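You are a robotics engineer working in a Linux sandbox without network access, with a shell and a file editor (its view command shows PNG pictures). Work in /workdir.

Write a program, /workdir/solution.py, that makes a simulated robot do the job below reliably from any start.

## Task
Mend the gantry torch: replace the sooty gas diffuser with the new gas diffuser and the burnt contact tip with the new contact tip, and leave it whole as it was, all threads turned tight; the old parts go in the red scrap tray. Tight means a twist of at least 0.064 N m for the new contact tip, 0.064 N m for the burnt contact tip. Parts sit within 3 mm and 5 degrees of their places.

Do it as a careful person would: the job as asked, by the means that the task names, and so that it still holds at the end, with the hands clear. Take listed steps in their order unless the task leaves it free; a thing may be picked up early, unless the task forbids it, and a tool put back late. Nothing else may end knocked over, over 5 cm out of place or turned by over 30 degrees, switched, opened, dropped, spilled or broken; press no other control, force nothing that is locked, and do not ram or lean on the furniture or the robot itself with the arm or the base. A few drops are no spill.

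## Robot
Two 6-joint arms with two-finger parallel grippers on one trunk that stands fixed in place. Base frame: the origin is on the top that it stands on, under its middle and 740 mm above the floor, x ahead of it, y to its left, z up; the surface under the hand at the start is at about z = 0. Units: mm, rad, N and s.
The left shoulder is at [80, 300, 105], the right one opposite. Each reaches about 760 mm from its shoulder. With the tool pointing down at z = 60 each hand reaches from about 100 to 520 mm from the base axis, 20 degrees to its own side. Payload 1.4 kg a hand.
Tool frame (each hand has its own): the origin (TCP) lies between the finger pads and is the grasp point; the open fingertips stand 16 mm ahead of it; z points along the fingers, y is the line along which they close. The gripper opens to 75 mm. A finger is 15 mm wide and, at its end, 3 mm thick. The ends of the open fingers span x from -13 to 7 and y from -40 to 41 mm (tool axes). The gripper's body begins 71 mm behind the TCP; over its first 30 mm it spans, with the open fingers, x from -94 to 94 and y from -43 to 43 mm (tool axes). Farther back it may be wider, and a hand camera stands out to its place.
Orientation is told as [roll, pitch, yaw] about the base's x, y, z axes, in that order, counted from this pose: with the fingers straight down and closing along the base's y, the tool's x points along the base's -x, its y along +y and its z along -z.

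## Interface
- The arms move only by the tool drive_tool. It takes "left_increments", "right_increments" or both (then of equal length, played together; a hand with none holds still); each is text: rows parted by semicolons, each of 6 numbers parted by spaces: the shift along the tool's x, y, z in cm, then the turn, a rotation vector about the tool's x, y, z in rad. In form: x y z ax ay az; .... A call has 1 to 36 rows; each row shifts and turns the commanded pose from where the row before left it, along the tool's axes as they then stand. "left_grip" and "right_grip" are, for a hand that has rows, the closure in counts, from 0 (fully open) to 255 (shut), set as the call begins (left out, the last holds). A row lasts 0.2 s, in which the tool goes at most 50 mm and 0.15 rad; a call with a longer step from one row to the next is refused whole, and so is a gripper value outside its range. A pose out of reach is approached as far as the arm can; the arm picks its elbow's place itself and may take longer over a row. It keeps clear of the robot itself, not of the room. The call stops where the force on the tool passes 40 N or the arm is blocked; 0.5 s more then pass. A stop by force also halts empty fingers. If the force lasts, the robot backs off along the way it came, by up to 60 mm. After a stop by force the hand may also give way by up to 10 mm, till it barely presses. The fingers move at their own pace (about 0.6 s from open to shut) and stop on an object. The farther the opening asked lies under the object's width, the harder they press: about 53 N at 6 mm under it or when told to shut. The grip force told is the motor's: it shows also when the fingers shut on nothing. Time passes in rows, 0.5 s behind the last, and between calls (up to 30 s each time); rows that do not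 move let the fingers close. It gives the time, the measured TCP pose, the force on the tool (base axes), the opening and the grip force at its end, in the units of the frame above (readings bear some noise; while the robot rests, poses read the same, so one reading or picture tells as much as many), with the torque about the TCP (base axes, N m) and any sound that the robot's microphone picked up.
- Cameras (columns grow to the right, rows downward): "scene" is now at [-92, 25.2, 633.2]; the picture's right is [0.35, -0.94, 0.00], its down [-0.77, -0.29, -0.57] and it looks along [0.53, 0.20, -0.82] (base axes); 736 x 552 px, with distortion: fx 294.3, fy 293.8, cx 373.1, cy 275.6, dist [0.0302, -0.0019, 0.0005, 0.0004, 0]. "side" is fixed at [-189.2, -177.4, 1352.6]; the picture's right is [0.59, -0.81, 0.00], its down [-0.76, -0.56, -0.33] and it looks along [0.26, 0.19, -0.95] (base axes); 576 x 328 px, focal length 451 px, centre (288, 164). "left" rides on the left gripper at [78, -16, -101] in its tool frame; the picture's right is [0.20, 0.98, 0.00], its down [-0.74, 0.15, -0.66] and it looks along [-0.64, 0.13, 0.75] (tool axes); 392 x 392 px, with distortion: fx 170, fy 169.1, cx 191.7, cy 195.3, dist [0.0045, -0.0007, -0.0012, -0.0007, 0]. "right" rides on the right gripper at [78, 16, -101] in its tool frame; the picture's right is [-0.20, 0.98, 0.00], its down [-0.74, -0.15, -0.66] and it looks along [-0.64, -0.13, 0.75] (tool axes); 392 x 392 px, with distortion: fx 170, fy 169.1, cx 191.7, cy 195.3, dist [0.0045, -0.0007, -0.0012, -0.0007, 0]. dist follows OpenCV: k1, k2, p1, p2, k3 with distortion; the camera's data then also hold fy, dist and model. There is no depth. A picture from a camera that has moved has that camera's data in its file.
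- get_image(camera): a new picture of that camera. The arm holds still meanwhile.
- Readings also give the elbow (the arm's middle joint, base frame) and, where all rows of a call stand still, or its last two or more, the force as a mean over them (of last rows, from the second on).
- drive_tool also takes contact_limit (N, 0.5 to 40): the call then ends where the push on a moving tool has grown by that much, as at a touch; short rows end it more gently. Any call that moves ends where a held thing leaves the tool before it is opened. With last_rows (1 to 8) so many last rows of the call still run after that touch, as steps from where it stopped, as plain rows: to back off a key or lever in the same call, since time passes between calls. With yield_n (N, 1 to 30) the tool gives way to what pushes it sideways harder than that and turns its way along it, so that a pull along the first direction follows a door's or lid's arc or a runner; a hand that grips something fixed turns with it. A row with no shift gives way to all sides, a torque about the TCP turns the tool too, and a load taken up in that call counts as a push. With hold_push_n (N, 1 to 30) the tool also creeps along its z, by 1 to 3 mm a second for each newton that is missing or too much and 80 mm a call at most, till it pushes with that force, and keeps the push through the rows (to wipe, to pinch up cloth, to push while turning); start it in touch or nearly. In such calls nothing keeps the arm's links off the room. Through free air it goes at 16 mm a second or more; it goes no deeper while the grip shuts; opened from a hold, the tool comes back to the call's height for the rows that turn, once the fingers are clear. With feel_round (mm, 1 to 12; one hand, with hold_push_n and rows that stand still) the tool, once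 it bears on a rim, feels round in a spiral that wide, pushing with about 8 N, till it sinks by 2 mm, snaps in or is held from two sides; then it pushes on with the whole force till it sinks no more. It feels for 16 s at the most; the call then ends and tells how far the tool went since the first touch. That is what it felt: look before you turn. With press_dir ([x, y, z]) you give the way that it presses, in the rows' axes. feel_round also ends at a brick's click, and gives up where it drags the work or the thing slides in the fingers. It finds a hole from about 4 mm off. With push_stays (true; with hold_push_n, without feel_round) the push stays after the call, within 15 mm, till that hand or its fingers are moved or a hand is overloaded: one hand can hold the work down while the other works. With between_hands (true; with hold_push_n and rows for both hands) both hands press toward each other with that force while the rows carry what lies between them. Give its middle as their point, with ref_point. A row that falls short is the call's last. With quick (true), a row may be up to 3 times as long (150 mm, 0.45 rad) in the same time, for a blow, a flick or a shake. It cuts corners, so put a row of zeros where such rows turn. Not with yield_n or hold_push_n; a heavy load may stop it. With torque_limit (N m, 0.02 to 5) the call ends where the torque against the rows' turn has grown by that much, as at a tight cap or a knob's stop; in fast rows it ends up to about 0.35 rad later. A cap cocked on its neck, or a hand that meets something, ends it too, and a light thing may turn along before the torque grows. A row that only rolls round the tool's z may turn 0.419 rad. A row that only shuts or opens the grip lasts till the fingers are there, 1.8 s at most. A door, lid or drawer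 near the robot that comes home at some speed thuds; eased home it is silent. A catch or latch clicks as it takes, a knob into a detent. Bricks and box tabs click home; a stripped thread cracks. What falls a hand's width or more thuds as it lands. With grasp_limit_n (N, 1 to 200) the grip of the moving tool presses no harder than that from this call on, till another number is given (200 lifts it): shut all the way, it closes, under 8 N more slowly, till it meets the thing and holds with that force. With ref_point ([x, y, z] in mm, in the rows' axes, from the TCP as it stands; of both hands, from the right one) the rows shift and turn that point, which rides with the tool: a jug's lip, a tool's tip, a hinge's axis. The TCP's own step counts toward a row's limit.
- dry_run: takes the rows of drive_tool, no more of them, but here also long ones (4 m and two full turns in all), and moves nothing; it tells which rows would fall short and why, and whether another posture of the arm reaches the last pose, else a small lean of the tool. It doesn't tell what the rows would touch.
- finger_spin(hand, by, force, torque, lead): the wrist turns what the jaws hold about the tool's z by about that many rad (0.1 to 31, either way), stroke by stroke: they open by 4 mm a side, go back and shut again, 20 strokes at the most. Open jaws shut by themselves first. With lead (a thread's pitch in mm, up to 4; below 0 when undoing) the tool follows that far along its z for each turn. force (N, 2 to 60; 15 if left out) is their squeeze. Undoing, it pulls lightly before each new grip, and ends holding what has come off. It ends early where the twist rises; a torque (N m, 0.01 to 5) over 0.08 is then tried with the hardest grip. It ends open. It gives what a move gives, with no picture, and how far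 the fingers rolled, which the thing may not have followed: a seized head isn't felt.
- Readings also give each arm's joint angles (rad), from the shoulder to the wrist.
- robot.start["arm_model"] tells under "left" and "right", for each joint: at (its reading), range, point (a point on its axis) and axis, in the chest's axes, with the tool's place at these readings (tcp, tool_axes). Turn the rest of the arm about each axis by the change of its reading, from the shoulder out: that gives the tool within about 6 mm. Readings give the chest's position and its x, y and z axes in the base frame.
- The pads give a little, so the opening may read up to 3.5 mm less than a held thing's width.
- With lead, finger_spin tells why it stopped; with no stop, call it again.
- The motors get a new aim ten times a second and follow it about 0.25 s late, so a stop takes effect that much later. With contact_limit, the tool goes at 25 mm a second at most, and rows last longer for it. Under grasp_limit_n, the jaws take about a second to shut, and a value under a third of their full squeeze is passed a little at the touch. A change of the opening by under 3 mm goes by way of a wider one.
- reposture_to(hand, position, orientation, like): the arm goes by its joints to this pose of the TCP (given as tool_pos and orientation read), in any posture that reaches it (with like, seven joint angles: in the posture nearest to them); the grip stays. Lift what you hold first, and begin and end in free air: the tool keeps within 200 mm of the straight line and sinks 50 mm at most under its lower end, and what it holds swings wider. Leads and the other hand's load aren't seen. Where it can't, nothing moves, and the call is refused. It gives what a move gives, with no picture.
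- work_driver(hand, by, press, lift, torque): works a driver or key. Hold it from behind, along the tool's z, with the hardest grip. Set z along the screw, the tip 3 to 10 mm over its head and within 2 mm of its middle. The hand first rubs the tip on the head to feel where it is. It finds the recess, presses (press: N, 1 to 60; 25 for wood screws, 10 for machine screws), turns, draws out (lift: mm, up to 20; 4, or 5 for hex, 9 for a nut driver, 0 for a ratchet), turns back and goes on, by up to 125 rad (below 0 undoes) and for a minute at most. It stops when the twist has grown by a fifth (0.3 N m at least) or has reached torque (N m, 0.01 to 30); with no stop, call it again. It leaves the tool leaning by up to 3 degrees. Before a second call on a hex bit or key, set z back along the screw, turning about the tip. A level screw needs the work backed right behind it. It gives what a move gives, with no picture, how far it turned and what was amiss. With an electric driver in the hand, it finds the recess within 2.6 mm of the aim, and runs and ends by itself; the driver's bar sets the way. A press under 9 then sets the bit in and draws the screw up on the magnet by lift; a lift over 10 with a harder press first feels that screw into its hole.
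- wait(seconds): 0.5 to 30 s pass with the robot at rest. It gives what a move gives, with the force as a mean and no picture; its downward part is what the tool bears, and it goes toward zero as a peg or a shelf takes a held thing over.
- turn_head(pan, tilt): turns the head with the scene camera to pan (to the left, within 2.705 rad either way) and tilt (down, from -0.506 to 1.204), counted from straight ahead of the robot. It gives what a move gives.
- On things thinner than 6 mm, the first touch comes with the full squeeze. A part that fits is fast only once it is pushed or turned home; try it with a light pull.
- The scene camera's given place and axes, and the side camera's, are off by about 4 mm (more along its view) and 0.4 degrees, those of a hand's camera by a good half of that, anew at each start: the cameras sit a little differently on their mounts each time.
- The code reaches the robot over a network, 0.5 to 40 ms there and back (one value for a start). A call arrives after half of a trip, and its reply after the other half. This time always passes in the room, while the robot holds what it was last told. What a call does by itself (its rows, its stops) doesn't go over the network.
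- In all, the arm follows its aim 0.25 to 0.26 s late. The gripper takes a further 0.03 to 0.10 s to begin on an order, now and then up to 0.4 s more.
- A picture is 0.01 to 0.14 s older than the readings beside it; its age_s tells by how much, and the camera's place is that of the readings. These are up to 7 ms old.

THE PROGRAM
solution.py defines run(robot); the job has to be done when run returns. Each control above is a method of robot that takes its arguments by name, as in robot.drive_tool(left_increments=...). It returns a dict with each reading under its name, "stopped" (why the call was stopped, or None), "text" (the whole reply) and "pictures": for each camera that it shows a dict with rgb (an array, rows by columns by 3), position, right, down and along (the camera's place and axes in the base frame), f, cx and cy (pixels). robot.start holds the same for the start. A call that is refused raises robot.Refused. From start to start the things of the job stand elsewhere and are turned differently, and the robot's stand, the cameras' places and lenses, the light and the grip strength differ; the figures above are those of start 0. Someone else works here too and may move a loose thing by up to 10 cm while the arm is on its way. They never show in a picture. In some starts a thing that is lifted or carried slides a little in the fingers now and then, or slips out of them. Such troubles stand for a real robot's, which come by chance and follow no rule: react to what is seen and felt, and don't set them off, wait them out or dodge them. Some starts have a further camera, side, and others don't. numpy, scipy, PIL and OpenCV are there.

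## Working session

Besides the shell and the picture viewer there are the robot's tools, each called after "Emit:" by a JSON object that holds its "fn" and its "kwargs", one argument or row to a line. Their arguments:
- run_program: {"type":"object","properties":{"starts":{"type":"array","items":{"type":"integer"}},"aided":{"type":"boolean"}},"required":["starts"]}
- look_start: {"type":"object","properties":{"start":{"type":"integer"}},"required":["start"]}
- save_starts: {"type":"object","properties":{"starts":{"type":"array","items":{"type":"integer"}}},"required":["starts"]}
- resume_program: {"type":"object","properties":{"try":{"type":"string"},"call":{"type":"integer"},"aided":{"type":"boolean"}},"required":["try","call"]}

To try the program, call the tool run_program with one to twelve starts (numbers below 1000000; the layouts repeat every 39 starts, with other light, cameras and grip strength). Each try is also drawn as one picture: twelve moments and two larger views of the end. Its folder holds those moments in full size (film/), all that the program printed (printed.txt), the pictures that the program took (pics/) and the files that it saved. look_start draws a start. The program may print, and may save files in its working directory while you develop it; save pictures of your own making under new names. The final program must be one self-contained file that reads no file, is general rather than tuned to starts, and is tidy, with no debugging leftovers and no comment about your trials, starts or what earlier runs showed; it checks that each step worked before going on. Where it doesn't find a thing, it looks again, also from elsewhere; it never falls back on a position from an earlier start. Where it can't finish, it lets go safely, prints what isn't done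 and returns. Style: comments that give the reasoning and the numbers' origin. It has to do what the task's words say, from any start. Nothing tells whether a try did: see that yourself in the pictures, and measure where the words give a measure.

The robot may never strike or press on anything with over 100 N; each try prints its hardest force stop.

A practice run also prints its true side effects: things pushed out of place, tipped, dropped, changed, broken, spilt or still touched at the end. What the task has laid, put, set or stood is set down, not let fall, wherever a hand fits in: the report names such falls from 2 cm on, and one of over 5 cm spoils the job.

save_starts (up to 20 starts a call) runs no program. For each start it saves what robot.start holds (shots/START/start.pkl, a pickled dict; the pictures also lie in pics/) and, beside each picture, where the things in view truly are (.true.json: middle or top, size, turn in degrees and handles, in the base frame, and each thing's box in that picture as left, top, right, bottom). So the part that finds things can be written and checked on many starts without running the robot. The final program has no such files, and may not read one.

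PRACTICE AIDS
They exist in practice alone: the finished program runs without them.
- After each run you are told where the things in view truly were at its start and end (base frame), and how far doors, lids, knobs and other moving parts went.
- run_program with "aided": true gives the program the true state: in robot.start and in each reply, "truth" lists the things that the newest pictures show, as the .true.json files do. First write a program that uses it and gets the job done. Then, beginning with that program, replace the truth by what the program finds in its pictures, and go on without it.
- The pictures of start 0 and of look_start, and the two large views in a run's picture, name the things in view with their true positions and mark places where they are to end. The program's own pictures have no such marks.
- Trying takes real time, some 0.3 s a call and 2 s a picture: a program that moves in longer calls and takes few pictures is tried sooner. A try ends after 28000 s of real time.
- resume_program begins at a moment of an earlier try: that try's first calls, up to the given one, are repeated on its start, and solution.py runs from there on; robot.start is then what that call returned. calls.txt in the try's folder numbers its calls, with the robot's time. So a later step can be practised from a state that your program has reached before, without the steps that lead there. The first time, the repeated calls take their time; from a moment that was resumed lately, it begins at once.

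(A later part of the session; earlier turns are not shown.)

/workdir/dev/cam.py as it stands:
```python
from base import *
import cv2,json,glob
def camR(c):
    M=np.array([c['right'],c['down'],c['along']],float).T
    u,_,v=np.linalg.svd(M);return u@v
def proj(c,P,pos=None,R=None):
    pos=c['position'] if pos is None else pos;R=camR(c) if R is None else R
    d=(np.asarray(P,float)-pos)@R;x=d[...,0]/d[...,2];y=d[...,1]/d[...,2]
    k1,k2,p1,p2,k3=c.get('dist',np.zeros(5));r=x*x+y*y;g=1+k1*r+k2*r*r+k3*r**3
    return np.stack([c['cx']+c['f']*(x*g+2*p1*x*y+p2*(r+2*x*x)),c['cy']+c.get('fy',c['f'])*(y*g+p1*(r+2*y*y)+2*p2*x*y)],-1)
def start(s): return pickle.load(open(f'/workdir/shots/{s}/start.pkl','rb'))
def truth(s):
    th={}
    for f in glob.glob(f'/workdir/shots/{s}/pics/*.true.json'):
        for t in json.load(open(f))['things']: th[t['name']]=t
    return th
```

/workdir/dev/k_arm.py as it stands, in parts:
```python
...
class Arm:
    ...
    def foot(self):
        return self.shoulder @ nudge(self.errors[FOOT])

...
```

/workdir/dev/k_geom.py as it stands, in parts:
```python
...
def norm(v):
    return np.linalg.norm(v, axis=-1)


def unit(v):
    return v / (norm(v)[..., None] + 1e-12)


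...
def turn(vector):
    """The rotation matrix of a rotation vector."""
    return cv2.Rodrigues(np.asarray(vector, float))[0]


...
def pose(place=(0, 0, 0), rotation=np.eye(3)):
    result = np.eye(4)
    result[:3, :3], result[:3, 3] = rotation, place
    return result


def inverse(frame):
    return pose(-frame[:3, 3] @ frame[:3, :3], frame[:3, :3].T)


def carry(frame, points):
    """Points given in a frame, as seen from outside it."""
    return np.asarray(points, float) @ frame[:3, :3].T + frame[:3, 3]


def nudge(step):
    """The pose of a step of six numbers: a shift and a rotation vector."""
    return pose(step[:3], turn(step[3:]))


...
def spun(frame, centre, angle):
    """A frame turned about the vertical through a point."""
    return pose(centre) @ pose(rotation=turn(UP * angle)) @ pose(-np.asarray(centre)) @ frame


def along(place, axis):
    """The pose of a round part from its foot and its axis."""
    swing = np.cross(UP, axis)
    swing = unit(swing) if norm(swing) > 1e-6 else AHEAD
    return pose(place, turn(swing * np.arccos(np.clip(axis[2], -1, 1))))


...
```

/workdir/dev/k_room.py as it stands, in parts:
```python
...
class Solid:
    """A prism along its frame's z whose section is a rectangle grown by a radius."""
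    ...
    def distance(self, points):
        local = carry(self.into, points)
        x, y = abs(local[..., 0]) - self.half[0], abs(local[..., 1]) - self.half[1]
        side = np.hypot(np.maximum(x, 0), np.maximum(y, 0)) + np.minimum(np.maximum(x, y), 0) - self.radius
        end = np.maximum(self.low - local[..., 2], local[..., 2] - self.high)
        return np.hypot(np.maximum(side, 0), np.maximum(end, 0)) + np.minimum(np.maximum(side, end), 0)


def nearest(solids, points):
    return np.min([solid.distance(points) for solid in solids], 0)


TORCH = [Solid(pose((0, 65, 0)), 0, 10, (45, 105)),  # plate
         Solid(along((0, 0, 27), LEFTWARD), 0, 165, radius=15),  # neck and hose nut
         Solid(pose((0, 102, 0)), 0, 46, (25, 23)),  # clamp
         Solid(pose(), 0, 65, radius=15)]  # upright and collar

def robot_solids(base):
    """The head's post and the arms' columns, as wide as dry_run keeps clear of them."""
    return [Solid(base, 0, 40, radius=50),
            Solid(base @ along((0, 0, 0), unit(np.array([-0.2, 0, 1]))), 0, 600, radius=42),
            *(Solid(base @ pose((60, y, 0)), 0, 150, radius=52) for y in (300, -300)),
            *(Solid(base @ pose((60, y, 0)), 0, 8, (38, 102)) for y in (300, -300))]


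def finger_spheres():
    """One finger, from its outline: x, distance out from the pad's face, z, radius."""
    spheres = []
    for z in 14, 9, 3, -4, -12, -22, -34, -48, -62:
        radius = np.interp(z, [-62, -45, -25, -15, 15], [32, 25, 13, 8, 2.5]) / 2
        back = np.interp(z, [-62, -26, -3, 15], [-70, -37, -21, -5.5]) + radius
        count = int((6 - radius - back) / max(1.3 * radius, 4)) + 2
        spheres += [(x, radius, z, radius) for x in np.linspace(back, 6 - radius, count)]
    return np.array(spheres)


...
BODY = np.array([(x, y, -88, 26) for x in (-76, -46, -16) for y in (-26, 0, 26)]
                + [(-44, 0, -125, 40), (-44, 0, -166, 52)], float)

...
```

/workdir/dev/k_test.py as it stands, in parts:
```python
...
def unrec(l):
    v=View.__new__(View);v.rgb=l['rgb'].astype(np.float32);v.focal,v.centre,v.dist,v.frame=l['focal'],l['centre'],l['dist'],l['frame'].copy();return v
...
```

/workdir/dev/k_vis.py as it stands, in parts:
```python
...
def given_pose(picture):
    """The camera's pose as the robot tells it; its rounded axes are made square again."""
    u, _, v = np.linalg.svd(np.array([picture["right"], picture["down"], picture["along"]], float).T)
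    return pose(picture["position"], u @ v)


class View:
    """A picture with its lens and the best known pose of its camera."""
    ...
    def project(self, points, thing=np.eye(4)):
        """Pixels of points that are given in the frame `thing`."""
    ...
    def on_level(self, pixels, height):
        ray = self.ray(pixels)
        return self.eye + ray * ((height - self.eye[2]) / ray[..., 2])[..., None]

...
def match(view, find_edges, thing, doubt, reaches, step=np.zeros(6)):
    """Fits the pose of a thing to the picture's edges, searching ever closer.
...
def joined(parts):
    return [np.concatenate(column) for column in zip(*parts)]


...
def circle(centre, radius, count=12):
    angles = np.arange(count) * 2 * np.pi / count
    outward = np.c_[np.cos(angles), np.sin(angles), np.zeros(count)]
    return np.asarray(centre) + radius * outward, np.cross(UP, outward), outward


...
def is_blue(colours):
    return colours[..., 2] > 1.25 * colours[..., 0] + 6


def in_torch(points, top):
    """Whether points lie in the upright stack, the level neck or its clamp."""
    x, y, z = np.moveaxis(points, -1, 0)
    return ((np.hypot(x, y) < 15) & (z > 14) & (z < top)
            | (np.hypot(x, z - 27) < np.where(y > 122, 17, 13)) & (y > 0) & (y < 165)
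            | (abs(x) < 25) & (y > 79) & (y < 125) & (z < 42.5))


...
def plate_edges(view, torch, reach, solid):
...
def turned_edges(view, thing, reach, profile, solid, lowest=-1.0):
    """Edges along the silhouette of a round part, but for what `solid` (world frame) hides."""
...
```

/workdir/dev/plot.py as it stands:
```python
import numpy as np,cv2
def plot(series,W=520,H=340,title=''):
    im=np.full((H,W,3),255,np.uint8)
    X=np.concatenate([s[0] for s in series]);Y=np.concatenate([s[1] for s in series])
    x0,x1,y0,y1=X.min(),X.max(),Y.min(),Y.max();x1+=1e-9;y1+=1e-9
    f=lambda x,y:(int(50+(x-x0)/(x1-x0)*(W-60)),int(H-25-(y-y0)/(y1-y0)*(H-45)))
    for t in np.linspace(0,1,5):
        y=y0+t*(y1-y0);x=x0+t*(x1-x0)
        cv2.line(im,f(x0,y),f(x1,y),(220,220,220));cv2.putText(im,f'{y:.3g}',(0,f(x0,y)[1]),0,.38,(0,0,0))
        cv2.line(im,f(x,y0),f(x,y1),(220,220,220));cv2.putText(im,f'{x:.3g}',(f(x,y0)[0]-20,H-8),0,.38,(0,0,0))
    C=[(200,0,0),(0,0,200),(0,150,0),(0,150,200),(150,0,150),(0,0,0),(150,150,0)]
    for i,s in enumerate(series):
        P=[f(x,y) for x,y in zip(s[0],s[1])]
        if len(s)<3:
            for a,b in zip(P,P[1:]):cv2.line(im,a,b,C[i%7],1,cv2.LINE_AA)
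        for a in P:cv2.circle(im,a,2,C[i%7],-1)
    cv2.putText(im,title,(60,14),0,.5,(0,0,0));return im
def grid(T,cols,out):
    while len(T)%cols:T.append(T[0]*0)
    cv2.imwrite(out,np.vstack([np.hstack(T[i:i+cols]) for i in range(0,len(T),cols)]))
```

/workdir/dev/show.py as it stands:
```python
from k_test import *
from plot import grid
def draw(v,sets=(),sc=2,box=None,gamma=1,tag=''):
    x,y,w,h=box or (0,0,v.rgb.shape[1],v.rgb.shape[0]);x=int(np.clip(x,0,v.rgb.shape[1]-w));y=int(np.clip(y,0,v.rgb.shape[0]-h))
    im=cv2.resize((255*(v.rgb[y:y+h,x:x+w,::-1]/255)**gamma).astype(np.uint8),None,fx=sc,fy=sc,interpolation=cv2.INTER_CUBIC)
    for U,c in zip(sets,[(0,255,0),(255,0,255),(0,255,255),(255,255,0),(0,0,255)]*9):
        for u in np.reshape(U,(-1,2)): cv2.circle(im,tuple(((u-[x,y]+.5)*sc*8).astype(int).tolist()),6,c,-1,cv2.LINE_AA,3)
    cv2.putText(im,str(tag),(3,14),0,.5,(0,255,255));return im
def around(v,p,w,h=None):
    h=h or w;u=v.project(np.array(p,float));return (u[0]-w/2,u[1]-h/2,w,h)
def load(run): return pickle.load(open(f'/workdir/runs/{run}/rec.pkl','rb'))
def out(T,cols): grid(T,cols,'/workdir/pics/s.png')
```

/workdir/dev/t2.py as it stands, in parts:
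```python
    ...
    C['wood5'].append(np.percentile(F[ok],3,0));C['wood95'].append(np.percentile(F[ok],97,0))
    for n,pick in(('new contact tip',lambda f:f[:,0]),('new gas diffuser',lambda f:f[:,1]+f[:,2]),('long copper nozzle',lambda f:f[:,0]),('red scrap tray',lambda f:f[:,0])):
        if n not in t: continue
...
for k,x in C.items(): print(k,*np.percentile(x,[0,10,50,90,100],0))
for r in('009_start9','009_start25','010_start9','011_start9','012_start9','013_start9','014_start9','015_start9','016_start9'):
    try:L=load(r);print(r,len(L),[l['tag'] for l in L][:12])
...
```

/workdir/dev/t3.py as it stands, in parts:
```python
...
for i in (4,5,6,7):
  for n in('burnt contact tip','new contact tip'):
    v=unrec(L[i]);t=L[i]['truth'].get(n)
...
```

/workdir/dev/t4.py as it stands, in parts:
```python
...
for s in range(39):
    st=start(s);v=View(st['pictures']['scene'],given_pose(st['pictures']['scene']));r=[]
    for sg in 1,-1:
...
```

View /workdir/pics/s.png

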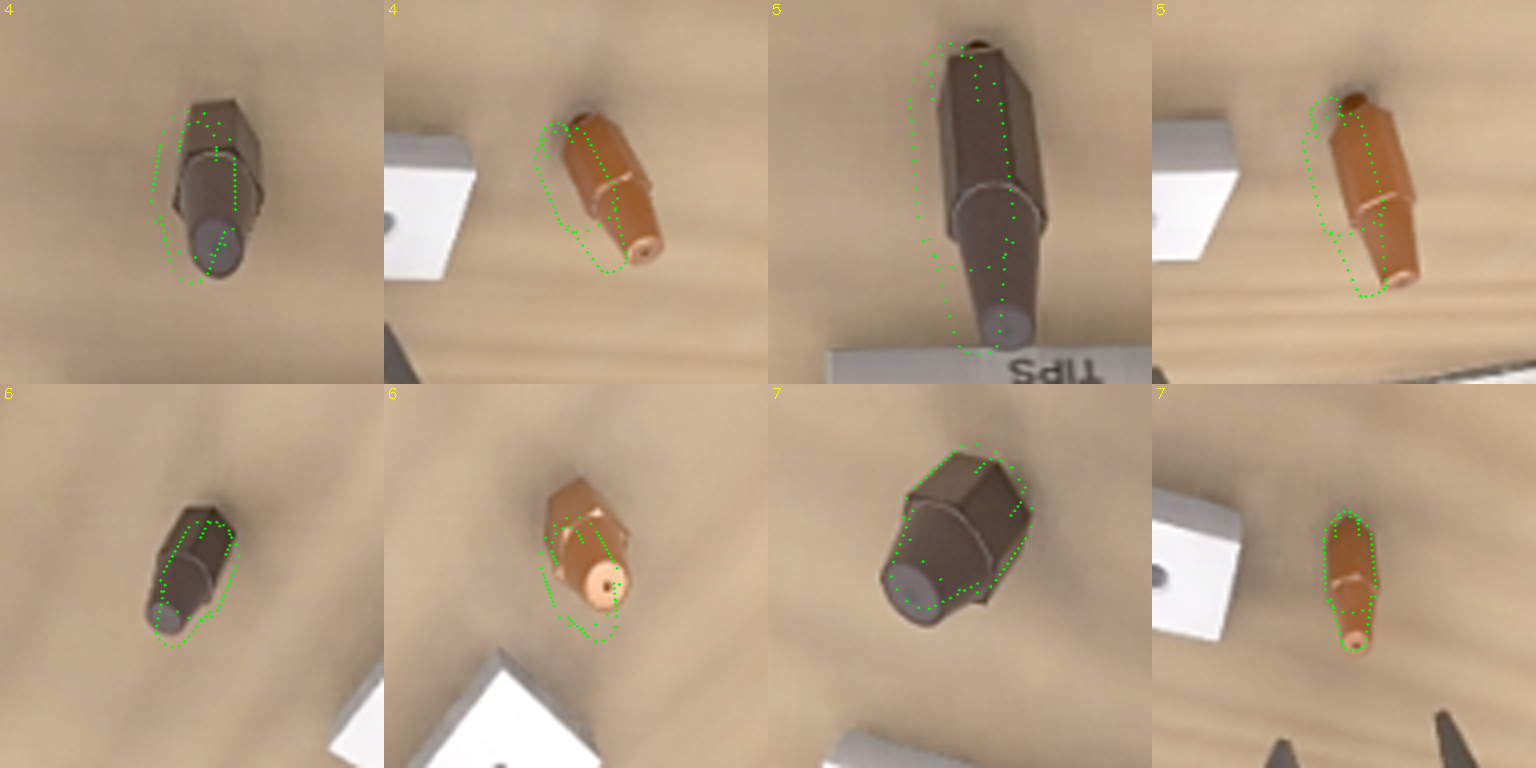

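```bash
cd /workdir/dev; python3 - <<'E'
import re
s=open('k_room.py').read()
s=s.replace('''def nearest(solids''','''    def outline(self):
        """Points on the surface, whose hull is the solid."""
        ring = circle((0, 0, 0), self.radius, 16)[2] @ turn(UP * 0.01)
        ring = ring * self.radius + np.sign(ring) * [*self.half, 0]
        heights = np.linspace(self.low, self.high, int((self.high - self.low) / 40) + 2)
        return carry(self.frame, (ring + heights[:, None, None] * UP).reshape(-1, 3))


def nearest(solids''').replace("np.minimum(np.maximum(side, end), 0)\n\n\n    def outline","np.minimum(np.maximum(side, end), 0)\n\n    def outline")
s=s.replace('''TORCH = [Solid(pose((0, 65, 0)), 0, 10, (45, 105)),  # plate
         Solid(along((0, 0, 27), LEFTWARD), 0, 165, radius=15),  # neck and hose nut
         Solid(pose((0, 102, 0)), 0, 46, (25, 23)),  # clamp
         Solid(pose(), 0, 65, radius=15)]  # upright and collar''','''PLATE = Solid(pose((0, 65, 0)), 0, PLATE_TOP, (45, 105))
TORCH = [Solid(along((0, 0, 27), LEFTWARD), 0, 80, radius=12.5),  # neck
         Solid(pose((0, 102, 0)), 0, 46, (25, 23)),  # clamp
         Solid(along((0, 0, 27), LEFTWARD), 124, 165, radius=17),  # hose nut
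         Solid(pose(), 15, 50, radius=12.5),  # elbow
         Solid(pose(), 50, 65, radius=14),  # collar
         Solid(pose(), 65, 79, radius=11),  # the nozzle's seat
         Solid(pose(), 79, 101, radius=6.5)]  # the tip's holder''')
s=s.replace('''    """The head's post and the arms' columns, as wide as dry_run keeps clear of them."""
    return [Solid(base, 0, 40, radius=50),
            Solid(base @ along((0, 0, 0), unit(np.array([-0.2, 0, 1]))), 0, 600, radius=42),
            *(Solid(base @ pose((60, y, 0)), 0, 150, radius=52) for y in (300, -300)),
            *(Solid(base @ pose((60, y, 0)), 0, 8, (38, 102)) for y in (300, -300))]''','''    """The head's post and the arms' columns, each with its foot."""
    return [Solid(base, 0, 35, radius=54),
            Solid(base @ along((0, 0, 0), unit(np.array([-0.2, 0, 1]))), 0, 560, radius=36),
            *(Solid(base @ pose((60, y, 0)), 0, 150, radius=50) for y in (300, -300)),
            *(Solid(base @ pose((60, y, 0)), 0, 6, (40, 104)) for y in (300, -300))]''')
s=s.replace("for z in 14, 9, 3, -4, -12, -22, -34, -48, -62:","for z in 14, 9, 3, -4, -12, -22, -34, -48, -62, -76:")
s=s.replace("[(-44, 0, -125, 40), (-44, 0, -166, 52)]","[(-44, 0, -125, 40), (-44, 0, -166, 45), (-56, 0, -205, 58)]")
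open('k_room.py','w').write(s)
E
cat > k_find.py <<'E'
from k_room import *

# ---------------------------------------------------------------------------
# Finding things: by their colour against the bench's wood, then by their outline
# ---------------------------------------------------------------------------


def ramp(values, nought, one):
    return np.clip((values - nought) / (one - nought), 0, 1)


def tones(view):
    """Each pixel's redness, coolness and lightness, as logarithms relative to the wood.
    That takes out the light's and the camera's colour cast. The wood's grain stays within
    0.05, 0.1 and 0.3 of zero."""
    red, green, blue = np.moveaxis(view.rgb, -1, 0)
    wood = np.median(view.rgb[(red > 1.35 * blue) & (red < 1.55 * green) & (red > 60)], 0)
    red, green, blue = np.moveaxis(np.log((view.rgb + 4) / (wood + 4)), -1, 0)
    return red - green, blue - red, (red + green + blue) / 3


# Each ramp is centred on a pixel that is half wood. Copper has a redness of 0.3 to 0.55,
# the tray of 0.9 and more; white and grey have a coolness near 0.45, the plate of 1.4.
def copper(redness, coolness, lightness):
    return ramp(redness, 0.06, 0.2) * ramp(redness, 0.85, 0.7)


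def scarlet(redness, coolness, lightness):
    return ramp(redness, 0.2, 0.6)


def grey(redness, coolness, lightness):
    return ramp(coolness, 0.12, 0.3) * ramp(coolness, 1.0, 0.8)


def soot(redness, coolness, lightness):
    return ramp(lightness, -0.45, -0.85) * ramp(redness, 0.4, 0.25) * ramp(coolness, 1.0, 0.8)


def painted(view, pieces, corner, shape, fine=1):
    """How much of each pixel in a window the hulls of some point sets (world frame) cover."""
    canvas = np.zeros((shape[0] * fine, shape[1] * fine), np.uint8)
    for points in pieces:
        points = points[(points - view.eye) @ view.frame[:3, 2] > 15]
        if len(points) > 2:
            pixels = ((view.project(points) - corner + 0.5) * fine - 0.5) * 16
            cv2.fillConvexPoly(canvas, cv2.convexHull(pixels.round().astype(np.int32)), 255, shift=4)
    return cv2.resize(canvas, shape[::-1], interpolation=cv2.INTER_AREA) / 255


def centroid(weights):
    moments = cv2.moments(weights.astype(np.float32))
    return np.array([moments["m10"], moments["m01"]]) / (moments["m00"] + 1e-9)


class Thing:
    """Something that lies loose on the bench. Its frame has the origin at its foot."""

    def __init__(self, name, tone, pieces, postures):
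        self.name, self.tone, self.pieces, self.postures = name, tone, pieces, postures
        self.middle = UP * np.vstack(pieces)[:, 2].max() / 2
        self.frame, self.votes = None, 0

    @property
    def centre(self):
        return carry(self.frame, self.middle)

    def laid(self, posture, view, pixel):
        """The thing in a posture with its middle at a pixel, on the plate or else on the bench."""
        for level in PLATE_TOP, 0:
            middle = carry(posture, self.middle)
            frame = pose(view.on_level(pixel, middle[2] + level) - middle) @ posture
            if PLATE.distance(carry(frame, self.middle) * FLAT + UP * 4) < 0:
                break
        return frame

    def overlap(self, view, posture, blob, shown, corner, rounds):
        """Slides the thing's outline onto a blob; gives its frame and their overlap (0 to 1)."""
        pixel = corner + centroid(blob)
        for _ in range(rounds):
            frame = self.laid(posture, view, pixel)
            whole = painted(view, [carry(frame, piece) for piece in self.pieces], corner, blob.shape, 3)
            cover = whole * shown
            if cover.sum() <= 0.4 * whole.sum():
                return frame, 0.0
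            pixel = pixel + centroid(blob) - centroid(cover)
        return self.laid(posture, view, pixel), np.minimum(cover, blob).sum() / np.maximum(cover, blob).sum()

    def find(self, view, shown, possible):
        """Looks for the thing among the `shown` pixels, at places for which possible(place) holds.

        In one view a standing part can look like a lying one; so the overlaps of all
        postures add up over the views in which the thing has stayed in its place."""
        shades = tones(view)
        likeness = cv2.morphologyEx(self.tone(*shades).astype(np.float32), cv2.MORPH_OPEN, np.ones((2, 2))) * shown
        count, labels, stats, middles = cv2.connectedComponentsWithStats((likeness > 0.5).astype(np.uint8))
        best = 0.58, None, None  # a round blob overlaps a tip's outline by about a half
        for label in 1 + np.flatnonzero(stats[1:, cv2.CC_STAT_AREA] > 20):
            frame = self.laid(self.postures[0], view, middles[label])
            if view.ray(middles[label])[2] > -0.2 or not possible(carry(frame, self.middle)):
                continue
            if self.tone is grey and np.percentile(shades[2][labels == label], 90) < -0.2:
                continue
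            x, y, width, height, area = stats[label]
            border = max(width, height) // 2 + 4
            corner = np.maximum([x - border, y - border], 0)
            window = np.s_[corner[1]:y + height + border, corner[0]:x + width + border]
            blob = likeness[window] * cv2.dilate((labels[window] == label).astype(np.uint8), np.ones((3, 3)))
            size = painted(view, [carry(frame, piece) for piece in self.pieces], corner, blob.shape).sum()
            if not 0.25 * size < area < 3.5 * size:
                continue
            votes = np.array([self.overlap(view, p, blob, shown[window], corner, 2)[1] for p in self.postures])
            if self.frame is not None and norm((carry(frame, self.middle) - self.centre)[:2]) < 30:
                votes = votes + 0.5 * self.votes
            frame, overlap = self.overlap(view, self.postures[votes.argmax()], blob, shown[window], corner, 5)
            best = max(best, (overlap, frame, votes), key=lambda entry: entry[0])
        if best[1] is not None:
            self.fit, self.frame, self.votes = best
        return best[1] is not None


class Box(Thing):
    def __init__(self, name, tone, half, height):
        self.half, self.height = np.array(half, float), height
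        super().__init__(name, tone, [Solid(pose(), 0, height, half).outline()],
                         [spun(pose(), np.zeros(3), a) for a in np.radians(np.arange(0, 180, 4))])

    def solids(self):
        return [Solid(self.frame, 0, self.height, self.half, 1.5)]


class Part(Thing):
    """A round part of the torch: its (height, radius) profile, the height of its foot when
    it is mounted, and the height on it and the width where the fingers hold it."""

    def __init__(self, name, tone, profile, seat, grip, width):
        self.profile, self.seat, self.grip, self.width = profile, seat, grip, width
        self.length, self.radius = np.max(profile, 0)
        rings = [circle(z * UP, r)[0] for z, r in profile]
        lying = pose((0, 0, width / 2), turn(LEFTWARD * np.pi / 2))
        super().__init__(name, tone, [np.vstack(pair) for pair in zip(rings, rings[1:]) if np.ptp(np.vstack(pair)[:, 2])],
                         [pose()] + [spun(lying, np.zeros(3), a) for a in np.radians(np.arange(0, 360, 10))])

    def solids(self):
        return [Solid(self.frame, 0, self.length, radius=self.radius)]


TIP = [(0, 3), (7, 3), (7, 6), (28, 6), (28, 5.2), (45, 3)]  # thread, hexagon, cone
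DIFFUSER = [(0, 10), (20, 10)]
NOZZLE = [(0, 13.75), (57, 13.75), (76, 10.5)]


def find_torch(view):
    """The torch's frame in the frame of a view from the head, or None.

    The plate is the blue patch of its size; the fit of its edges, washers and nozzle tells
    which end is which."""
    blue = cv2.morphologyEx(is_blue(view.rgb).astype(np.uint8), cv2.MORPH_CLOSE, np.ones((5, 5)))
    count, labels, stats, _ = cv2.connectedComponentsWithStats(blue)
    doubt = np.diag(np.array([15, 15, 4, 0.007, 0.007, 0.06]) ** 2)  # the camera's errors, as told
    best = 70, None
    for label in 1 + np.flatnonzero(stats[1:, cv2.CC_STAT_AREA] > 500):
        pixels = np.argwhere(labels == label)[:, ::-1]
        middle, sides, degrees = cv2.minAreaRect(view.on_level(pixels, PLATE_TOP)[:, :2].astype(np.float32))
        if abs(max(sides) - 215) > 30 or abs(min(sides) - 100) > 30:
            continue
        for angle in np.radians(degrees + 90 * (sides[0] > sides[1]) + np.array([0, 180])):
            torch = pose((*middle, 0), turn(UP * angle)) @ pose(-65 * LEFTWARD)

            def edges(frame, reach):
                return joined([plate_edges(view, frame, reach, lambda p: in_torch(p, 141)),
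                               turned_edges(view, frame, reach, [(z + 65, r) for z, r in NOZZLE],
                                            lambda p: p[..., 2] < 0)])

            step, _, agreeing = match(view, edges, torch, doubt, (5, 4, 3, 2.5))
            best = max(best, (agreeing, torch @ nudge(step)), key=lambda entry: entry[0])
    print(best[0],end=' ')
    return best[1]


LEAFLET_WIDTH, LEAFLET_HEIGHT, LEAFLET_LEAN = 420, 282, 0.35


def find_leaflet(view, possible):
    """The standing leaflet as a solid, from the straight line where its paper meets the wood."""
    redness, coolness, lightness = tones(view)
    paper = (coolness > 0.2) & (lightness > 0.1)
    wood = (abs(redness) < 0.1) & (abs(coolness) < 0.15)
    rows, columns = np.nonzero(paper[:-4] & ~paper[1:-3] & wood[4:])
    points = view.on_level(np.c_[columns, rows + 0.5], 0)
    points = points[[possible(point) for point in points]]
    best = 60, None, None  # its lower edge is some 150 pixels long, the rack's 40
    for angle in np.radians(np.arange(-60, 60, 0.5)):
        depths = points @ turn(UP * angle)[:, 0]
        on_line = abs(depths - depths[:, None]) < 3
        row = on_line[on_line.sum(1).argmax()]
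        best = max(best, (row.sum(), angle, points[row]), key=lambda entry: entry[0])
    if best[1] is None:
        return []
    rotation = turn(UP * best[1])
    depths, across, _ = (best[2] @ rotation).T
    across = across[abs(across - np.median(across)) < 0.65 * LEAFLET_WIDTH]
    frame = pose(rotation @ [depths.mean(), (across.min() + across.max()) / 2, 0],
                 rotation @ turn(LEFTWARD * LEAFLET_LEAN))
    half_width = LEAFLET_WIDTH - min(np.ptp(across), LEAFLET_WIDTH) / 2  # allows for a hidden end
    return [Solid(frame @ pose(80 * AHEAD), -10, LEAFLET_HEIGHT + 6, (80, half_width), 6)]
E
cat > t6.py <<'E'
from k_find import *
from show import *
from cam import start,truth
import sys
for s in range(39):
    st=start(s);t=truth(s);v=View(st['pictures']['scene'],given_pose(st['pictures']['scene']));t0=time.time()
    N=np.array(t['long copper nozzle']['centre'])*FLAT
    T=find_torch(v)
    if T is None: print(s,'no torch');continue
    v.frame=inverse(T)@v.frame;base=pose(-T[:3,3]*FLAT)
    ok=lambda p:-60<p[0]+N[0]<560 and abs(p[1]+N[1])<600
    lf=find_leaflet(v,ok);L=t['leaflet'];a=np.radians(L['yaw']+90);e=np.array(L['centre'])*FLAT-N-96.5*turn(UP*a)[:,0]
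    le=(carry(inverse(lf[0].frame@pose(-80*AHEAD)),e)[:2].round(),round(np.degrees(np.arctan2(-lf[0].frame[0,1],lf[0].frame[1,1])-a),1),round(lf[0].half[1])) if lf else None
    solids=TORCH+robot_solids(base)+lf+[Solid(pose(),65,141,radius=15)];r=[]
    for th in(Box('red scrap tray',scarlet,(50,65),32),Box('rack',grey,(15,45),16),Part('new contact tip',copper,TIP,94,20,11),Part('new gas diffuser',grey,DIFFUSER,79,13,20)):
        shown=1-cv2.dilate(painted(v,[x.outline() for x in solids],np.zeros(2),v.rgb.shape[:2]),np.ones((3,3)))
        if th.find(v,shown,ok):
            solids+=th.solids();tt=t.get(th.name)
            r.append('%s %.2f %s %s'%(th.name[-4:],th.fit,(th.centre-(tt['centre']-N if tt else 0)).round().astype(int)[:2],int(th.votes.argmax())))
        else:r.append(th.name[-4:]+' --')
    print(s,(T[:3,3]-N).round(),le,*r,'%.1f'%(time.time()-t0))
E
python3 t6.py
```

```text
284 0 [-2. -3.  3.] (array([-4., -0.]), np.float64(0.0), 210) tray 0.85 [ 4 -5] 44 rack 0.96 [  29 -222] 0  tip 0.85 [-2 -3] 0 user 0.84 [ 2 -4] 0 1.2
288 1 [-4. -5. 11.] (array([-5., -1.]), np.float64(-0.5), 210) tray 0.90 [ 2 -1] 0 rack 0.95 [  27 -223] 0  tip 0.89 [-8 -2] 36 user 0.84 [-1 -5] 0 1.5
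249 2 [ 5. -2.  0.] (array([-5., -1.]), np.float64(0.0), 210) tray 0.90 [ 3 -2] 0 rack 0.96 [  30 -223] 0  tip -- user 0.81 [ 3 -6] 4 1.2
270 3 [ 2. -4.  1.] (array([-5., 61.]), np.float64(-1.0), 271) tray 0.93 [ 6 -2] 0 rack 0.94 [  28 -222] 0  tip 0.93 [-1 -2] 0 user -- 0.9
281 4 [-5. -3. -1.] (array([-4., -0.]), np.float64(0.5), 210) tray 0.89 [ 2 -1] 0 rack 0.94 [  27 -222] 0  tip 0.67 [ 0 -1] 22 user 0.90 [ 0 -4] 0 0.9
303 5 [-7. -2. -1.] (array([-4., -0.]), np.float64(-0.5), 210) tray 0.91 [ 1 -2] 0 rack --  tip 0.90 [-1 -2] 0 user 0.71 [ 1 -3] 0 0.8
288 6 [-0.  2. -1.] (array([ -4., -12.]), np.float64(0.0), 220) tray 0.89 [ 3 -2] 0 rack 0.94 [  28 -222] 0  tip 0.91 [-2 -2] 0 user 0.82 [ 2 -4] 5 1.1
282 7 [-0. -3.  5.] (array([-4.,  2.]), np.float64(0.0), 210) tray 0.90 [ 2 -1] 0 rack 0.97 [  29 -222] 0  tip 0.89 [-1 -2] 0 user 0.84 [ 0 -3] 0 0.8
272 8 [ 0. -2.  1.] (array([-4., -0.]), np.float64(-0.5), 210) tray 0.89 [ 2 -1] 0 rack 0.96 [  29 -223] 0  tip 0.88 [-2 -2] 36 user 0.88 [ 1 -4] 0 1.1
277 9 [ 2. -4. -7.] (array([-4.,  1.]), np.float64(0.0), 210) tray 0.89 [ 3 -1] 0 rack 0.96 [  28 -222] 0  tip 0.90 [-2 -2] 0 user 0.75 [ 1 -3] 0 1.4
267 10 [-7. -7.  6.] (array([-4., -0.]), np.float64(0.0), 210) tray 0.89 [ 2 -2] 0 rack 0.93 [  29 -222] 0  tip 0.85 [-2 -3] 0 user 0.87 [-2 -2] 0 1.3
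283 11 [ 7.  7. -2.] (array([-4.,  3.]), np.float64(0.5), 210) tray 0.67 [ 10 -17] 31 rack 0.97 [  30 -222] 0  tip 0.74 [ 2 -3] 0 user 0.84 [ 2 -2] 0 1.6
280 12 [-4. -1. -1.] (array([-4.,  2.]), np.float64(0.0), 210) tray 0.90 [1 0] 0 rack 0.93 [  27 -221] 0  tip -- user 0.86 [ 0 -3] 0 1.4
269 13 [-8. -1.  0.] (array([-4.,  1.]), np.float64(0.0), 210) tray 0.89 [ 2 -1] 0 rack 0.96 [  28 -222] 0  tip 0.86 [-2 -2] 0 user 0.89 [ 1 -3] 0 1.6
265 14 [  1.  -7. -12.] (array([-5.,  0.]), np.float64(0.0), 210) tray 0.89 [ 2 -1] 0 rack 0.95 [  28 -223] 0  tip 0.79 [-2 -2] 0 user 0.86 [ 1 -5] 0 1.4
262 15 [-0. -2.  3.] (array([-5., -0.]), np.float64(-0.5), 210) tray 0.89 [ 3 -1] 0 rack 0.96 [  29 -222] 0  tip 0.94 [-2 -2] 0 user 0.80 [ 2 -3] 0 1.2
285 16 [ 4.  3. -7.] (array([-5., -0.]), np.float64(0.5), 210) tray 0.90 [ 1 -1] 0 rack 0.93 [  27 -221] 0  tip 0.83 [-2 -1] 0 user 0.91 [ 0 -3] 0 1.0
269 17 [-1. -1.  6.] (array([-5., -1.]), np.float64(-0.5), 210) tray 0.89 [ 2 -1] 0 rack 0.96 [  28 -222] 0  tip 0.90 [-2 -2] 0 user 0.83 [ 0 -4] 0 1.1
274 18 [-6. -6. -4.] (array([-4., -2.]), np.float64(-0.5), 210) tray 0.89 [ 1 -2] 0 rack 0.95 [  28 -222] 0  tip 0.76 [-2 -2] 0 user 0.77 [ 2 -2] 0 1.1
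271 19 [-4.  3.  1.] (array([-4., 13.]), np.float64(-1.0), 223) tray 0.90 [ 3 -1] 0 rack 0.95 [  28 -222] 0  tip 0.81 [-3 -1] 0 user 0.84 [ 1 -5] 0 0.9
282 20 [-11.  -1.  -7.] (array([-4.,  2.]), np.float64(0.0), 210) tray 0.89 [ 3 -3] 0 rack 0.94 [  28 -222] 0  tip 0.95 [-2 -3] 0 user 0.86 [ 1 -4] 0 1.0
268 21 [ 2. -1. -2.] (array([-5.,  1.]), np.float64(-0.5), 210) tray 0.89 [ 3 -2] 0 rack 0.96 [  29 -222] 0  tip 0.88 [-2 -2] 0 user 0.80 [ 1 -2] 0 0.9
266 22 [ 0. -3. -2.] (array([-5., 14.]), np.float64(-0.5), 224) tray 0.73 [  7 -12] 42 rack 0.95 [  28 -221] 0  tip 0.83 [-1 -1] 0 user 0.76 [ 1 -2] 0 0.9
270 23 [ 6.  3. -2.] (array([-5., -1.]), np.float64(-0.5), 210) tray -- rack 0.95 [  30 -222] 0  tip 0.90 [ 0 -2] 0 user 0.89 [ 2 -3] 0 1.0
257 24 [-8. -4. -2.] (array([-5., 41.]), np.float64(-0.5), 248) tray 0.91 [ 5 -3] 0 rack 0.96 [  29 -222] 0  tip -- user 0.88 [ 1 -4] 0 1.0
273 25 [ 2.  5. -2.] (array([-5.,  3.]), np.float64(0.0), 210) tray 0.89 [ 3 -2] 0 rack 0.96 [  29 -223] 0  tip 0.93 [-1 -3] 0 user -- 1.1
251 26 [  2. -10.  -6.] (array([-5.,  0.]), np.float64(0.0), 210) tray 0.89 [ 2 -1] 0 rack 0.95 [  28 -223] 0  tip 0.85 [-3 -2] 0 user 0.87 [-1 -4] 0 1.5
287 27 [ 5. -1. -3.] (array([-4.,  0.]), np.float64(0.5), 210) tray 0.89 [ 2 -1] 0 rack 0.97 [  29 -223] 0  tip 0.93 [-1 -3] 0 user 0.86 [ 0 -3] 0 1.4
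282 28 [4. 3. 1.] (array([-5.,  0.]), np.float64(0.0), 210) tray 0.89 [ 3 -2] 0 rack 0.95 [  29 -222] 0  tip 0.91 [-1 -3] 0 user 0.84 [ 2 -5] 0 1.3
276 29 [ 6.  0. -2.] (array([-5., 13.]), np.float64(-0.5), 224) tray 0.62 [  9 -26] 31 rack 0.96 [  30 -223] 0  tip 0.75 [-3 -4] 0 user 0.90 [ 2 -4] 0 1.2
280 30 [-7. -2. -4.] (array([-4.,  3.]), np.float64(0.0), 210) tray 0.89 [ 1 -2] 0 rack 0.95 [  27 -222] 0  tip 0.88 [-2 -2] 0 user 0.81 [ 1 -5] 5 1.3
271 31 [ 2. -1. -2.] (array([-5., -1.]), np.float64(-0.5), 210) tray 0.88 [ 3 -2] 44 rack 0.95 [  29 -223] 0  tip 0.77 [-3 -2] 0 user 0.87 [ 0 -4] 0 1.4
270 32 [-4.  4. -2.] (array([-5., -0.]), np.float64(0.0), 210) tray 0.89 [3 0] 0 rack 0.94 [  28 -223] 0  tip 0.75 [-3 -2] 0 user 0.85 [ 0 -5] 0 1.4
279 33 [4. 6. 6.] (array([-3., -0.]), np.float64(-0.0), 210) tray 0.85 [ 3 -4] 0 rack 0.95 [  29 -222] 0  tip -- user 0.76 [ 1 -4] 0 1.3
260 34 [-3.  5. -0.] (array([-4.,  1.]), np.float64(-0.5), 210) tray 0.89 [ 3 -2] 0 rack 0.96 [  29 -222] 0  tip 0.79 [-3 -3] 0 user 0.81 [ 1 -4] 0 1.1
286 35 [-5. -2. -4.] (array([-4., -1.]), np.float64(0.0), 210) tray 0.89 [ 2 -1] 0 rack 0.94 [  27 -221] 0  tip -- user 0.67 [ 1 -4] 0 1.1
255 36 [12. -0. -6.] (array([-5., -0.]), np.float64(-0.5), 210) tray 0.89 [ 2 -2] 0 rack 0.95 [  28 -224] 0  tip 0.87 [-2 -3] 0 user 0.84 [ 1 -3] 0 1.5
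264 37 [-1. -2. -4.] (array([-4.,  0.]), np.float64(0.0), 210) tray 0.89 [ 3 -1] 0 rack 0.95 [  29 -223] 0  tip 0.93 [-2 -3] 0 user 0.89 [ 0 -4] 4 1.4
278 38 [-11.  -4.   3.] (array([-5.,  1.]), np.float64(-0.0), 210) tray 0.78 [ 21 -15] 30 rack 0.95 [  30 -223] 0  tip 0.75 [-1 -3] 0 user 0.96 [ 158 -470] 15 1.6
```

```bash
cd /workdir/dev; cat > t3.py <<'E'
from k_find import *
from show import *
from cam import start
T=[]
for s,c,box,sc in((0,'side',(150,128,300,200),3),(1,'side',(150,128,300,200),3)):
    st=start(s);v=View(st['pictures'][c],given_pose(st['pictures'][c]));print(v.eye)
    T.append(draw(v,[v.project(np.array([(-k*z,0,z) for z in range(0,560,40)])) for k in(0,.25,.5)],sc=sc,box=box))
out(T,2)
E
python3 t3.py
```

```text
[-189.2 -177.4 1352.6]
[ -46.2  136.4 1036.1]
```

View /workdir/pics/s.png

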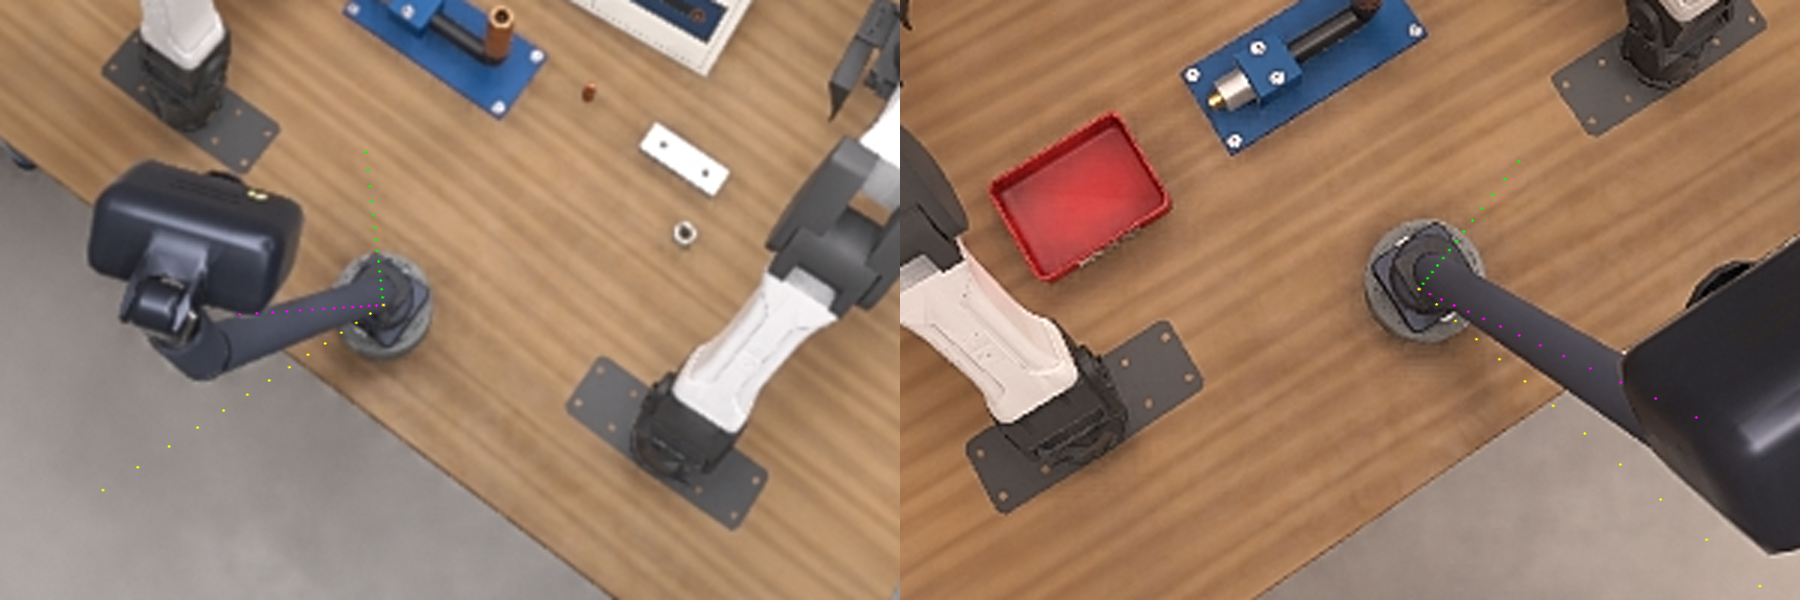

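```bash
cd /workdir/dev; python3 - <<'E'
s=open('k_room.py').read()
s=s.replace('''    return [Solid(base, 0, 35, radius=54),
            Solid(base @ along((0, 0, 0), unit(np.array([-0.2, 0, 1]))), 0, 560, radius=36),''','''    return [Solid(base, 0, 30, radius=54), Solid(base, 0, 150, radius=34),
            Solid(base @ along((0, 0, 130), unit(np.array([-0.55, 0, 1]))), 0, 320, radius=30),''')
open('k_room.py','w').write(s)
s=open('k_find.py').read()
s=s.replace("cv2.MORPH_OPEN, np.ones((2, 2))) * shown","cv2.MORPH_OPEN, CROSS) * shown").replace("def ramp(","CROSS = cv2.getStructuringElement(cv2.MORPH_CROSS, (3, 3))\n\n\ndef ramp(").replace("# ---------------------------------------------------------------------------\n\n\nCROSS","# ---------------------------------------------------------------------------\n\nCROSS")
s=s.replace("rotation @ [depths.mean(), (","rotation @ [depths.mean() - LEAFLET_LIP, (").replace("LEAFLET_WIDTH, LEAFLET_HEIGHT, LEAFLET_LEAN = 420, 282, 0.35","LEAFLET_WIDTH, LEAFLET_HEIGHT, LEAFLET_LEAN, LEAFLET_LIP = 420, 282, 0.35, 4.5").replace("    print(best[0],end=' ')\n","")
open('k_find.py','w').write(s)
E
python3 t6.py | sed 's/(array([^)]*), np.float64([^)]*), [0-9]*)//' | awk '{printf "%s\n",$0}' | cut -c1-150; cat > t3.py <<'E'
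from k_find import *
from show import *
L=load('015_start9')
for i in (4,5,6,7):
    v=unrec(L[i]);r=[]
    for h in(12,14,16,18,20):
      for half in((14,44),(15,45),(16,46)):
        b=Box('rack',grey,half,h);b.find(v,np.ones((392,392)),lambda p:norm(p[:2]-[28,-222])<40);r.append((round(getattr(b,'fit',0),3),h,half))
    print(sorted(r)[::-1][:4])
E
python3 t3.py
```

```text
0 [-2. -3.  3.]  tray 0.86 [ 6 -1] 44 rack 0.96 [  31 -220] 0  tip 0.85 [0 0] 0 user 0.85 [ 4 -2] 0 1.3
1 [-4. -5. 11.]  tray 0.90 [5 1] 0 rack 0.95 [  30 -221] 0  tip 0.87 [-8  1] 18 user 0.85 [ 1 -3] 0 1.5
2 [ 5. -2.  0.]  tray 0.90 [5 2] 0 rack 0.96 [  31 -220] 0  tip -- user 0.81 [ 4 -3] 0 1.2
3 [ 2. -4.  1.]  tray 0.93 [8 1] 0 rack 0.95 [  31 -220] 0  tip 0.93 [1 0] 0 user -- 1.2
4 [-5. -3. -1.]  tray 0.89 [5 1] 0 rack 0.94 [  31 -221] 0  tip 0.65 [4 1] 22 user 0.89 [ 3 -3] 0 1.4
5 [-7. -2. -1.]  tray 0.92 [3 0] 0 rack --  tip 0.90 [ 1 -1] 0 user 0.66 [ 3 -1] 0 1.3
6 [-0.  2. -1.]  tray 0.89 [5 1] 0 rack 0.94 [  30 -221] 0  tip 0.91 [1 0] 0 user 0.82 [ 4 -2] 5 1.3
7 [-0. -3.  5.]  tray 0.90 [4 1] 0 rack 0.97 [  31 -220] 0  tip 0.88 [1 0] 0 user 0.84 [ 3 -1] 0 1.2
8 [ 0. -2.  1.]  tray 0.89 [5 1] 0 rack 0.96 [  32 -221] 0  tip 0.87 [0 0] 36 user 0.87 [ 3 -2] 0 1.3
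9 [ 2. -4. -7.]  tray 0.90 [5 1] 0 rack 0.96 [  30 -221] 0  tip 0.90 [0 0] 0 user 0.74 [ 3 -2] 0 1.3
10 [-7. -7.  6.]  tray 0.89 [5 2] 0 rack 0.94 [  31 -220] 0  tip 0.83 [ 1 -1] 0 user 0.88 [0 1] 0 1.3
11 [ 7.  7. -2.]  tray 0.67 [ 11 -14] 31 rack 0.96 [  31 -220] 0  tip 0.70 [-1 -1] 0 user 0.84 [2 1] 0 1.5
12 [-4. -1. -1.]  tray 0.90 [4 1] 0 rack 0.93 [  31 -221] 0  tip -- user 0.86 [ 4 -2] 0 1.4
13 [-8. -1.  0.]  tray 0.89 [5 2] 0 rack 0.96 [  31 -220] 0  tip 0.86 [1 0] 0 user 0.88 [4 0] 0 1.4
14 [  1.  -7. -12.]  tray 0.89 [5 2] 0 rack 0.95 [  31 -222] 0  tip 0.78 [ 0 -1] 0 user 0.86 [ 4 -4] 0 1.5
15 [-0. -2.  3.]  tray 0.89 [5 2] 0 rack 0.96 [  31 -221] 0  tip 0.93 [0 0] 0 user 0.81 [ 3 -1] 0 1.4
16 [ 4.  3. -7.]  tray 0.90 [4 0] 0 rack 0.94 [  31 -220] 0  tip 0.82 [1 0] 0 user 0.90 [ 3 -2] 0 1.6
17 [-1. -1.  6.]  tray 0.89 [5 1] 0 rack 0.95 [  31 -221] 0  tip 0.89 [0 0] 0 user 0.82 [ 3 -2] 0 1.4
18 [-6. -6. -4.]  tray 0.89 [4 1] 0 rack 0.95 [  31 -220] 0  tip 0.74 [0 0] 0 user 0.73 [4 0] 0 1.6
19 [-4.  3.  1.]  tray 0.91 [6 1] 0 rack 0.95 [  31 -220] 0  tip 0.81 [-1  1] 0 user 0.85 [ 4 -3] 0 1.4
20 [-11.  -1.  -7.]  tray 0.89 [5 1] 0 rack 0.94 [  30 -220] 0  tip 0.95 [1 0] 0 user 0.86 [ 3 -1] 0 1.5
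21 [ 2. -1. -2.]  tray 0.89 [5 1] 0 rack 0.96 [  31 -220] 0  tip 0.88 [0 0] 0 user 0.79 [2 1] 0 1.5
22 [ 0. -3. -2.]  tray 0.73 [ 9 -9] 42 rack 0.95 [  31 -219] 0  tip 0.82 [1 1] 0 user 0.76 [3 1] 0 1.4
23 [ 6.  3. -2.]  tray -- rack 0.95 [  31 -219] 0  tip 0.90 [1 0] 0 user 0.89 [4 0] 0 2.8
24 [-8. -4. -2.]  tray 0.91 [7 0] 0 rack 0.96 [  30 -220] 0  tip 0.76 [-1  0] 0 user 0.89 [ 2 -1] 0 1.6
25 [ 2.  5. -2.]  tray 0.89 [5 1] 0 rack 0.96 [  31 -221] 0  tip 0.91 [1 0] 0 user 0.80 [ 4 -4] 0 1.5
26 [  2. -10.  -6.]  tray 0.89 [5 1] 0 rack 0.95 [  31 -222] 0  tip 0.82 [0 0] 0 user 0.87 [ 3 -3] 0 1.5
27 [ 5. -1. -3.]  tray 0.89 [5 2] 0 rack 0.97 [  31 -221] 0  tip 0.93 [ 1 -1] 0 user 0.87 [ 3 -1] 0 1.4
28 [4. 3. 1.]  tray 0.89 [5 1] 0 rack 0.95 [  31 -221] 0  tip 0.91 [ 1 -1] 0 user 0.84 [ 3 -3] 0 1.5
29 [ 6.  0. -2.]  tray 0.62 [ 11 -21] 31 rack 0.96 [  31 -220] 0  tip 0.74 [-1  0] 0 user 0.89 [ 4 -1] 0 1.3
30 [-7. -2. -4.]  tray 0.89 [5 1] 0 rack 0.95 [  31 -220] 0  tip 0.85 [1 0] 0 user 0.83 [ 4 -3] 5 1.3
31 [ 2. -1. -2.]  tray 0.88 [6 1] 44 rack 0.95 [  31 -221] 0  tip 0.75 [0 0] 0 user 0.88 [ 2 -2] 0 1.4
32 [-4.  4. -2.]  tray 0.89 [5 2] 0 rack 0.93 [  31 -221] 0  tip 0.74 [0 0] 0 user 0.85 [ 2 -3] 0 1.4
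33 [4. 6. 6.]  tray 0.85 [ 5 -2] 0 rack 0.95 [  31 -220] 0  tip 0.77 [0 0] 0 user 0.75 [ 3 -2] 0 1.6
34 [-3.  5. -0.]  tray 0.90 [5 1] 0 rack 0.96 [  30 -220] 0  tip 0.77 [-1 -1] 0 user 0.82 [ 2 -2] 0 1.5
35 [-5. -2. -4.]  tray 0.90 [4 1] 0 rack 0.94 [  30 -220] 0  tip -- user 0.60 [ 14 254] 4 1.2
36 [12. -0. -6.]  tray 0.89 [5 2] 0 rack 0.95 [  31 -221] 0  tip 0.87 [ 1 -1] 0 user 0.83 [4 0] 0 1.6
37 [-1. -2. -4.]  tray 0.89 [5 2] 0 rack 0.95 [  31 -221] 0  tip 0.91 [0 0] 0 user 0.90 [ 2 -1] 4 1.5
38 [-11.  -4.   3.]  tray 0.78 [ 25 -11] 25 rack 0.95 [  31 -221] 0  tip 0.73 [-1  0] 0 user 0.80 [2 0] 0 2.0
[(np.float64(0.983), 16, (15, 45)), (np.float64(0.979), 14, (16, 46)), (np.float64(0.973), 18, (14, 44)), (np.float64(0.959), 20, (14, 44))]
[(np.float64(0.93), 16, (15, 45)), (np.float64(0.927), 14, (15, 45)), (np.float64(0.924), 14, (16, 46)), (np.float64(0.923), 18, (14, 44))]
[(np.float64(0.968), 14, (16, 46)), (np.float64(0.963), 16, (16, 46)), (np.float64(0.961), 18, (15, 45)), (np.float64(0.957), 20, (15, 45))]
[(np.float64(0.979), 14, (16, 46)), (np.float64(0.97), 18, (15, 45)), (np.float64(0.968), 16, (15, 45)), (np.float64(0.966), 20, (14, 44))]
```

```bash
cd /workdir/dev; cat > t3.py <<'E'
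from k_find import *
from show import *
from cam import start,truth
T=[]
def add(v,c,w):
    sc=240//w;b=around(v,c,w);T.append(draw(v,sc=sc,box=b));u=copy.copy(v);r,co,l=tones(v)
    u.rgb=np.clip(np.stack([co*400+60]*3,-1),0,255);T.append(draw(u,sc=sc,box=b))
    u.rgb=np.clip(np.stack([l*120+128]*3,-1),0,255);T.append(draw(u,sc=sc,box=b))
for s in(5,35,9,18,4,10):
    st=start(s);v=View(st['pictures']['scene'],given_pose(st['pictures']['scene']));add(v,truth(s)['new gas diffuser']['centre'],24)
L=load('016_start9')
for i in(0,1):add(unrec(L[i]),np.array([112-280,-119+40,10]),60)
for s in(1,4):
    st=start(s);v=View(st['pictures']['scene'],given_pose(st['pictures']['scene']));add(v,truth(s)['new contact tip']['centre'],40)
out(T,6)
E
python3 t3.py
```

```text
(no output)
```

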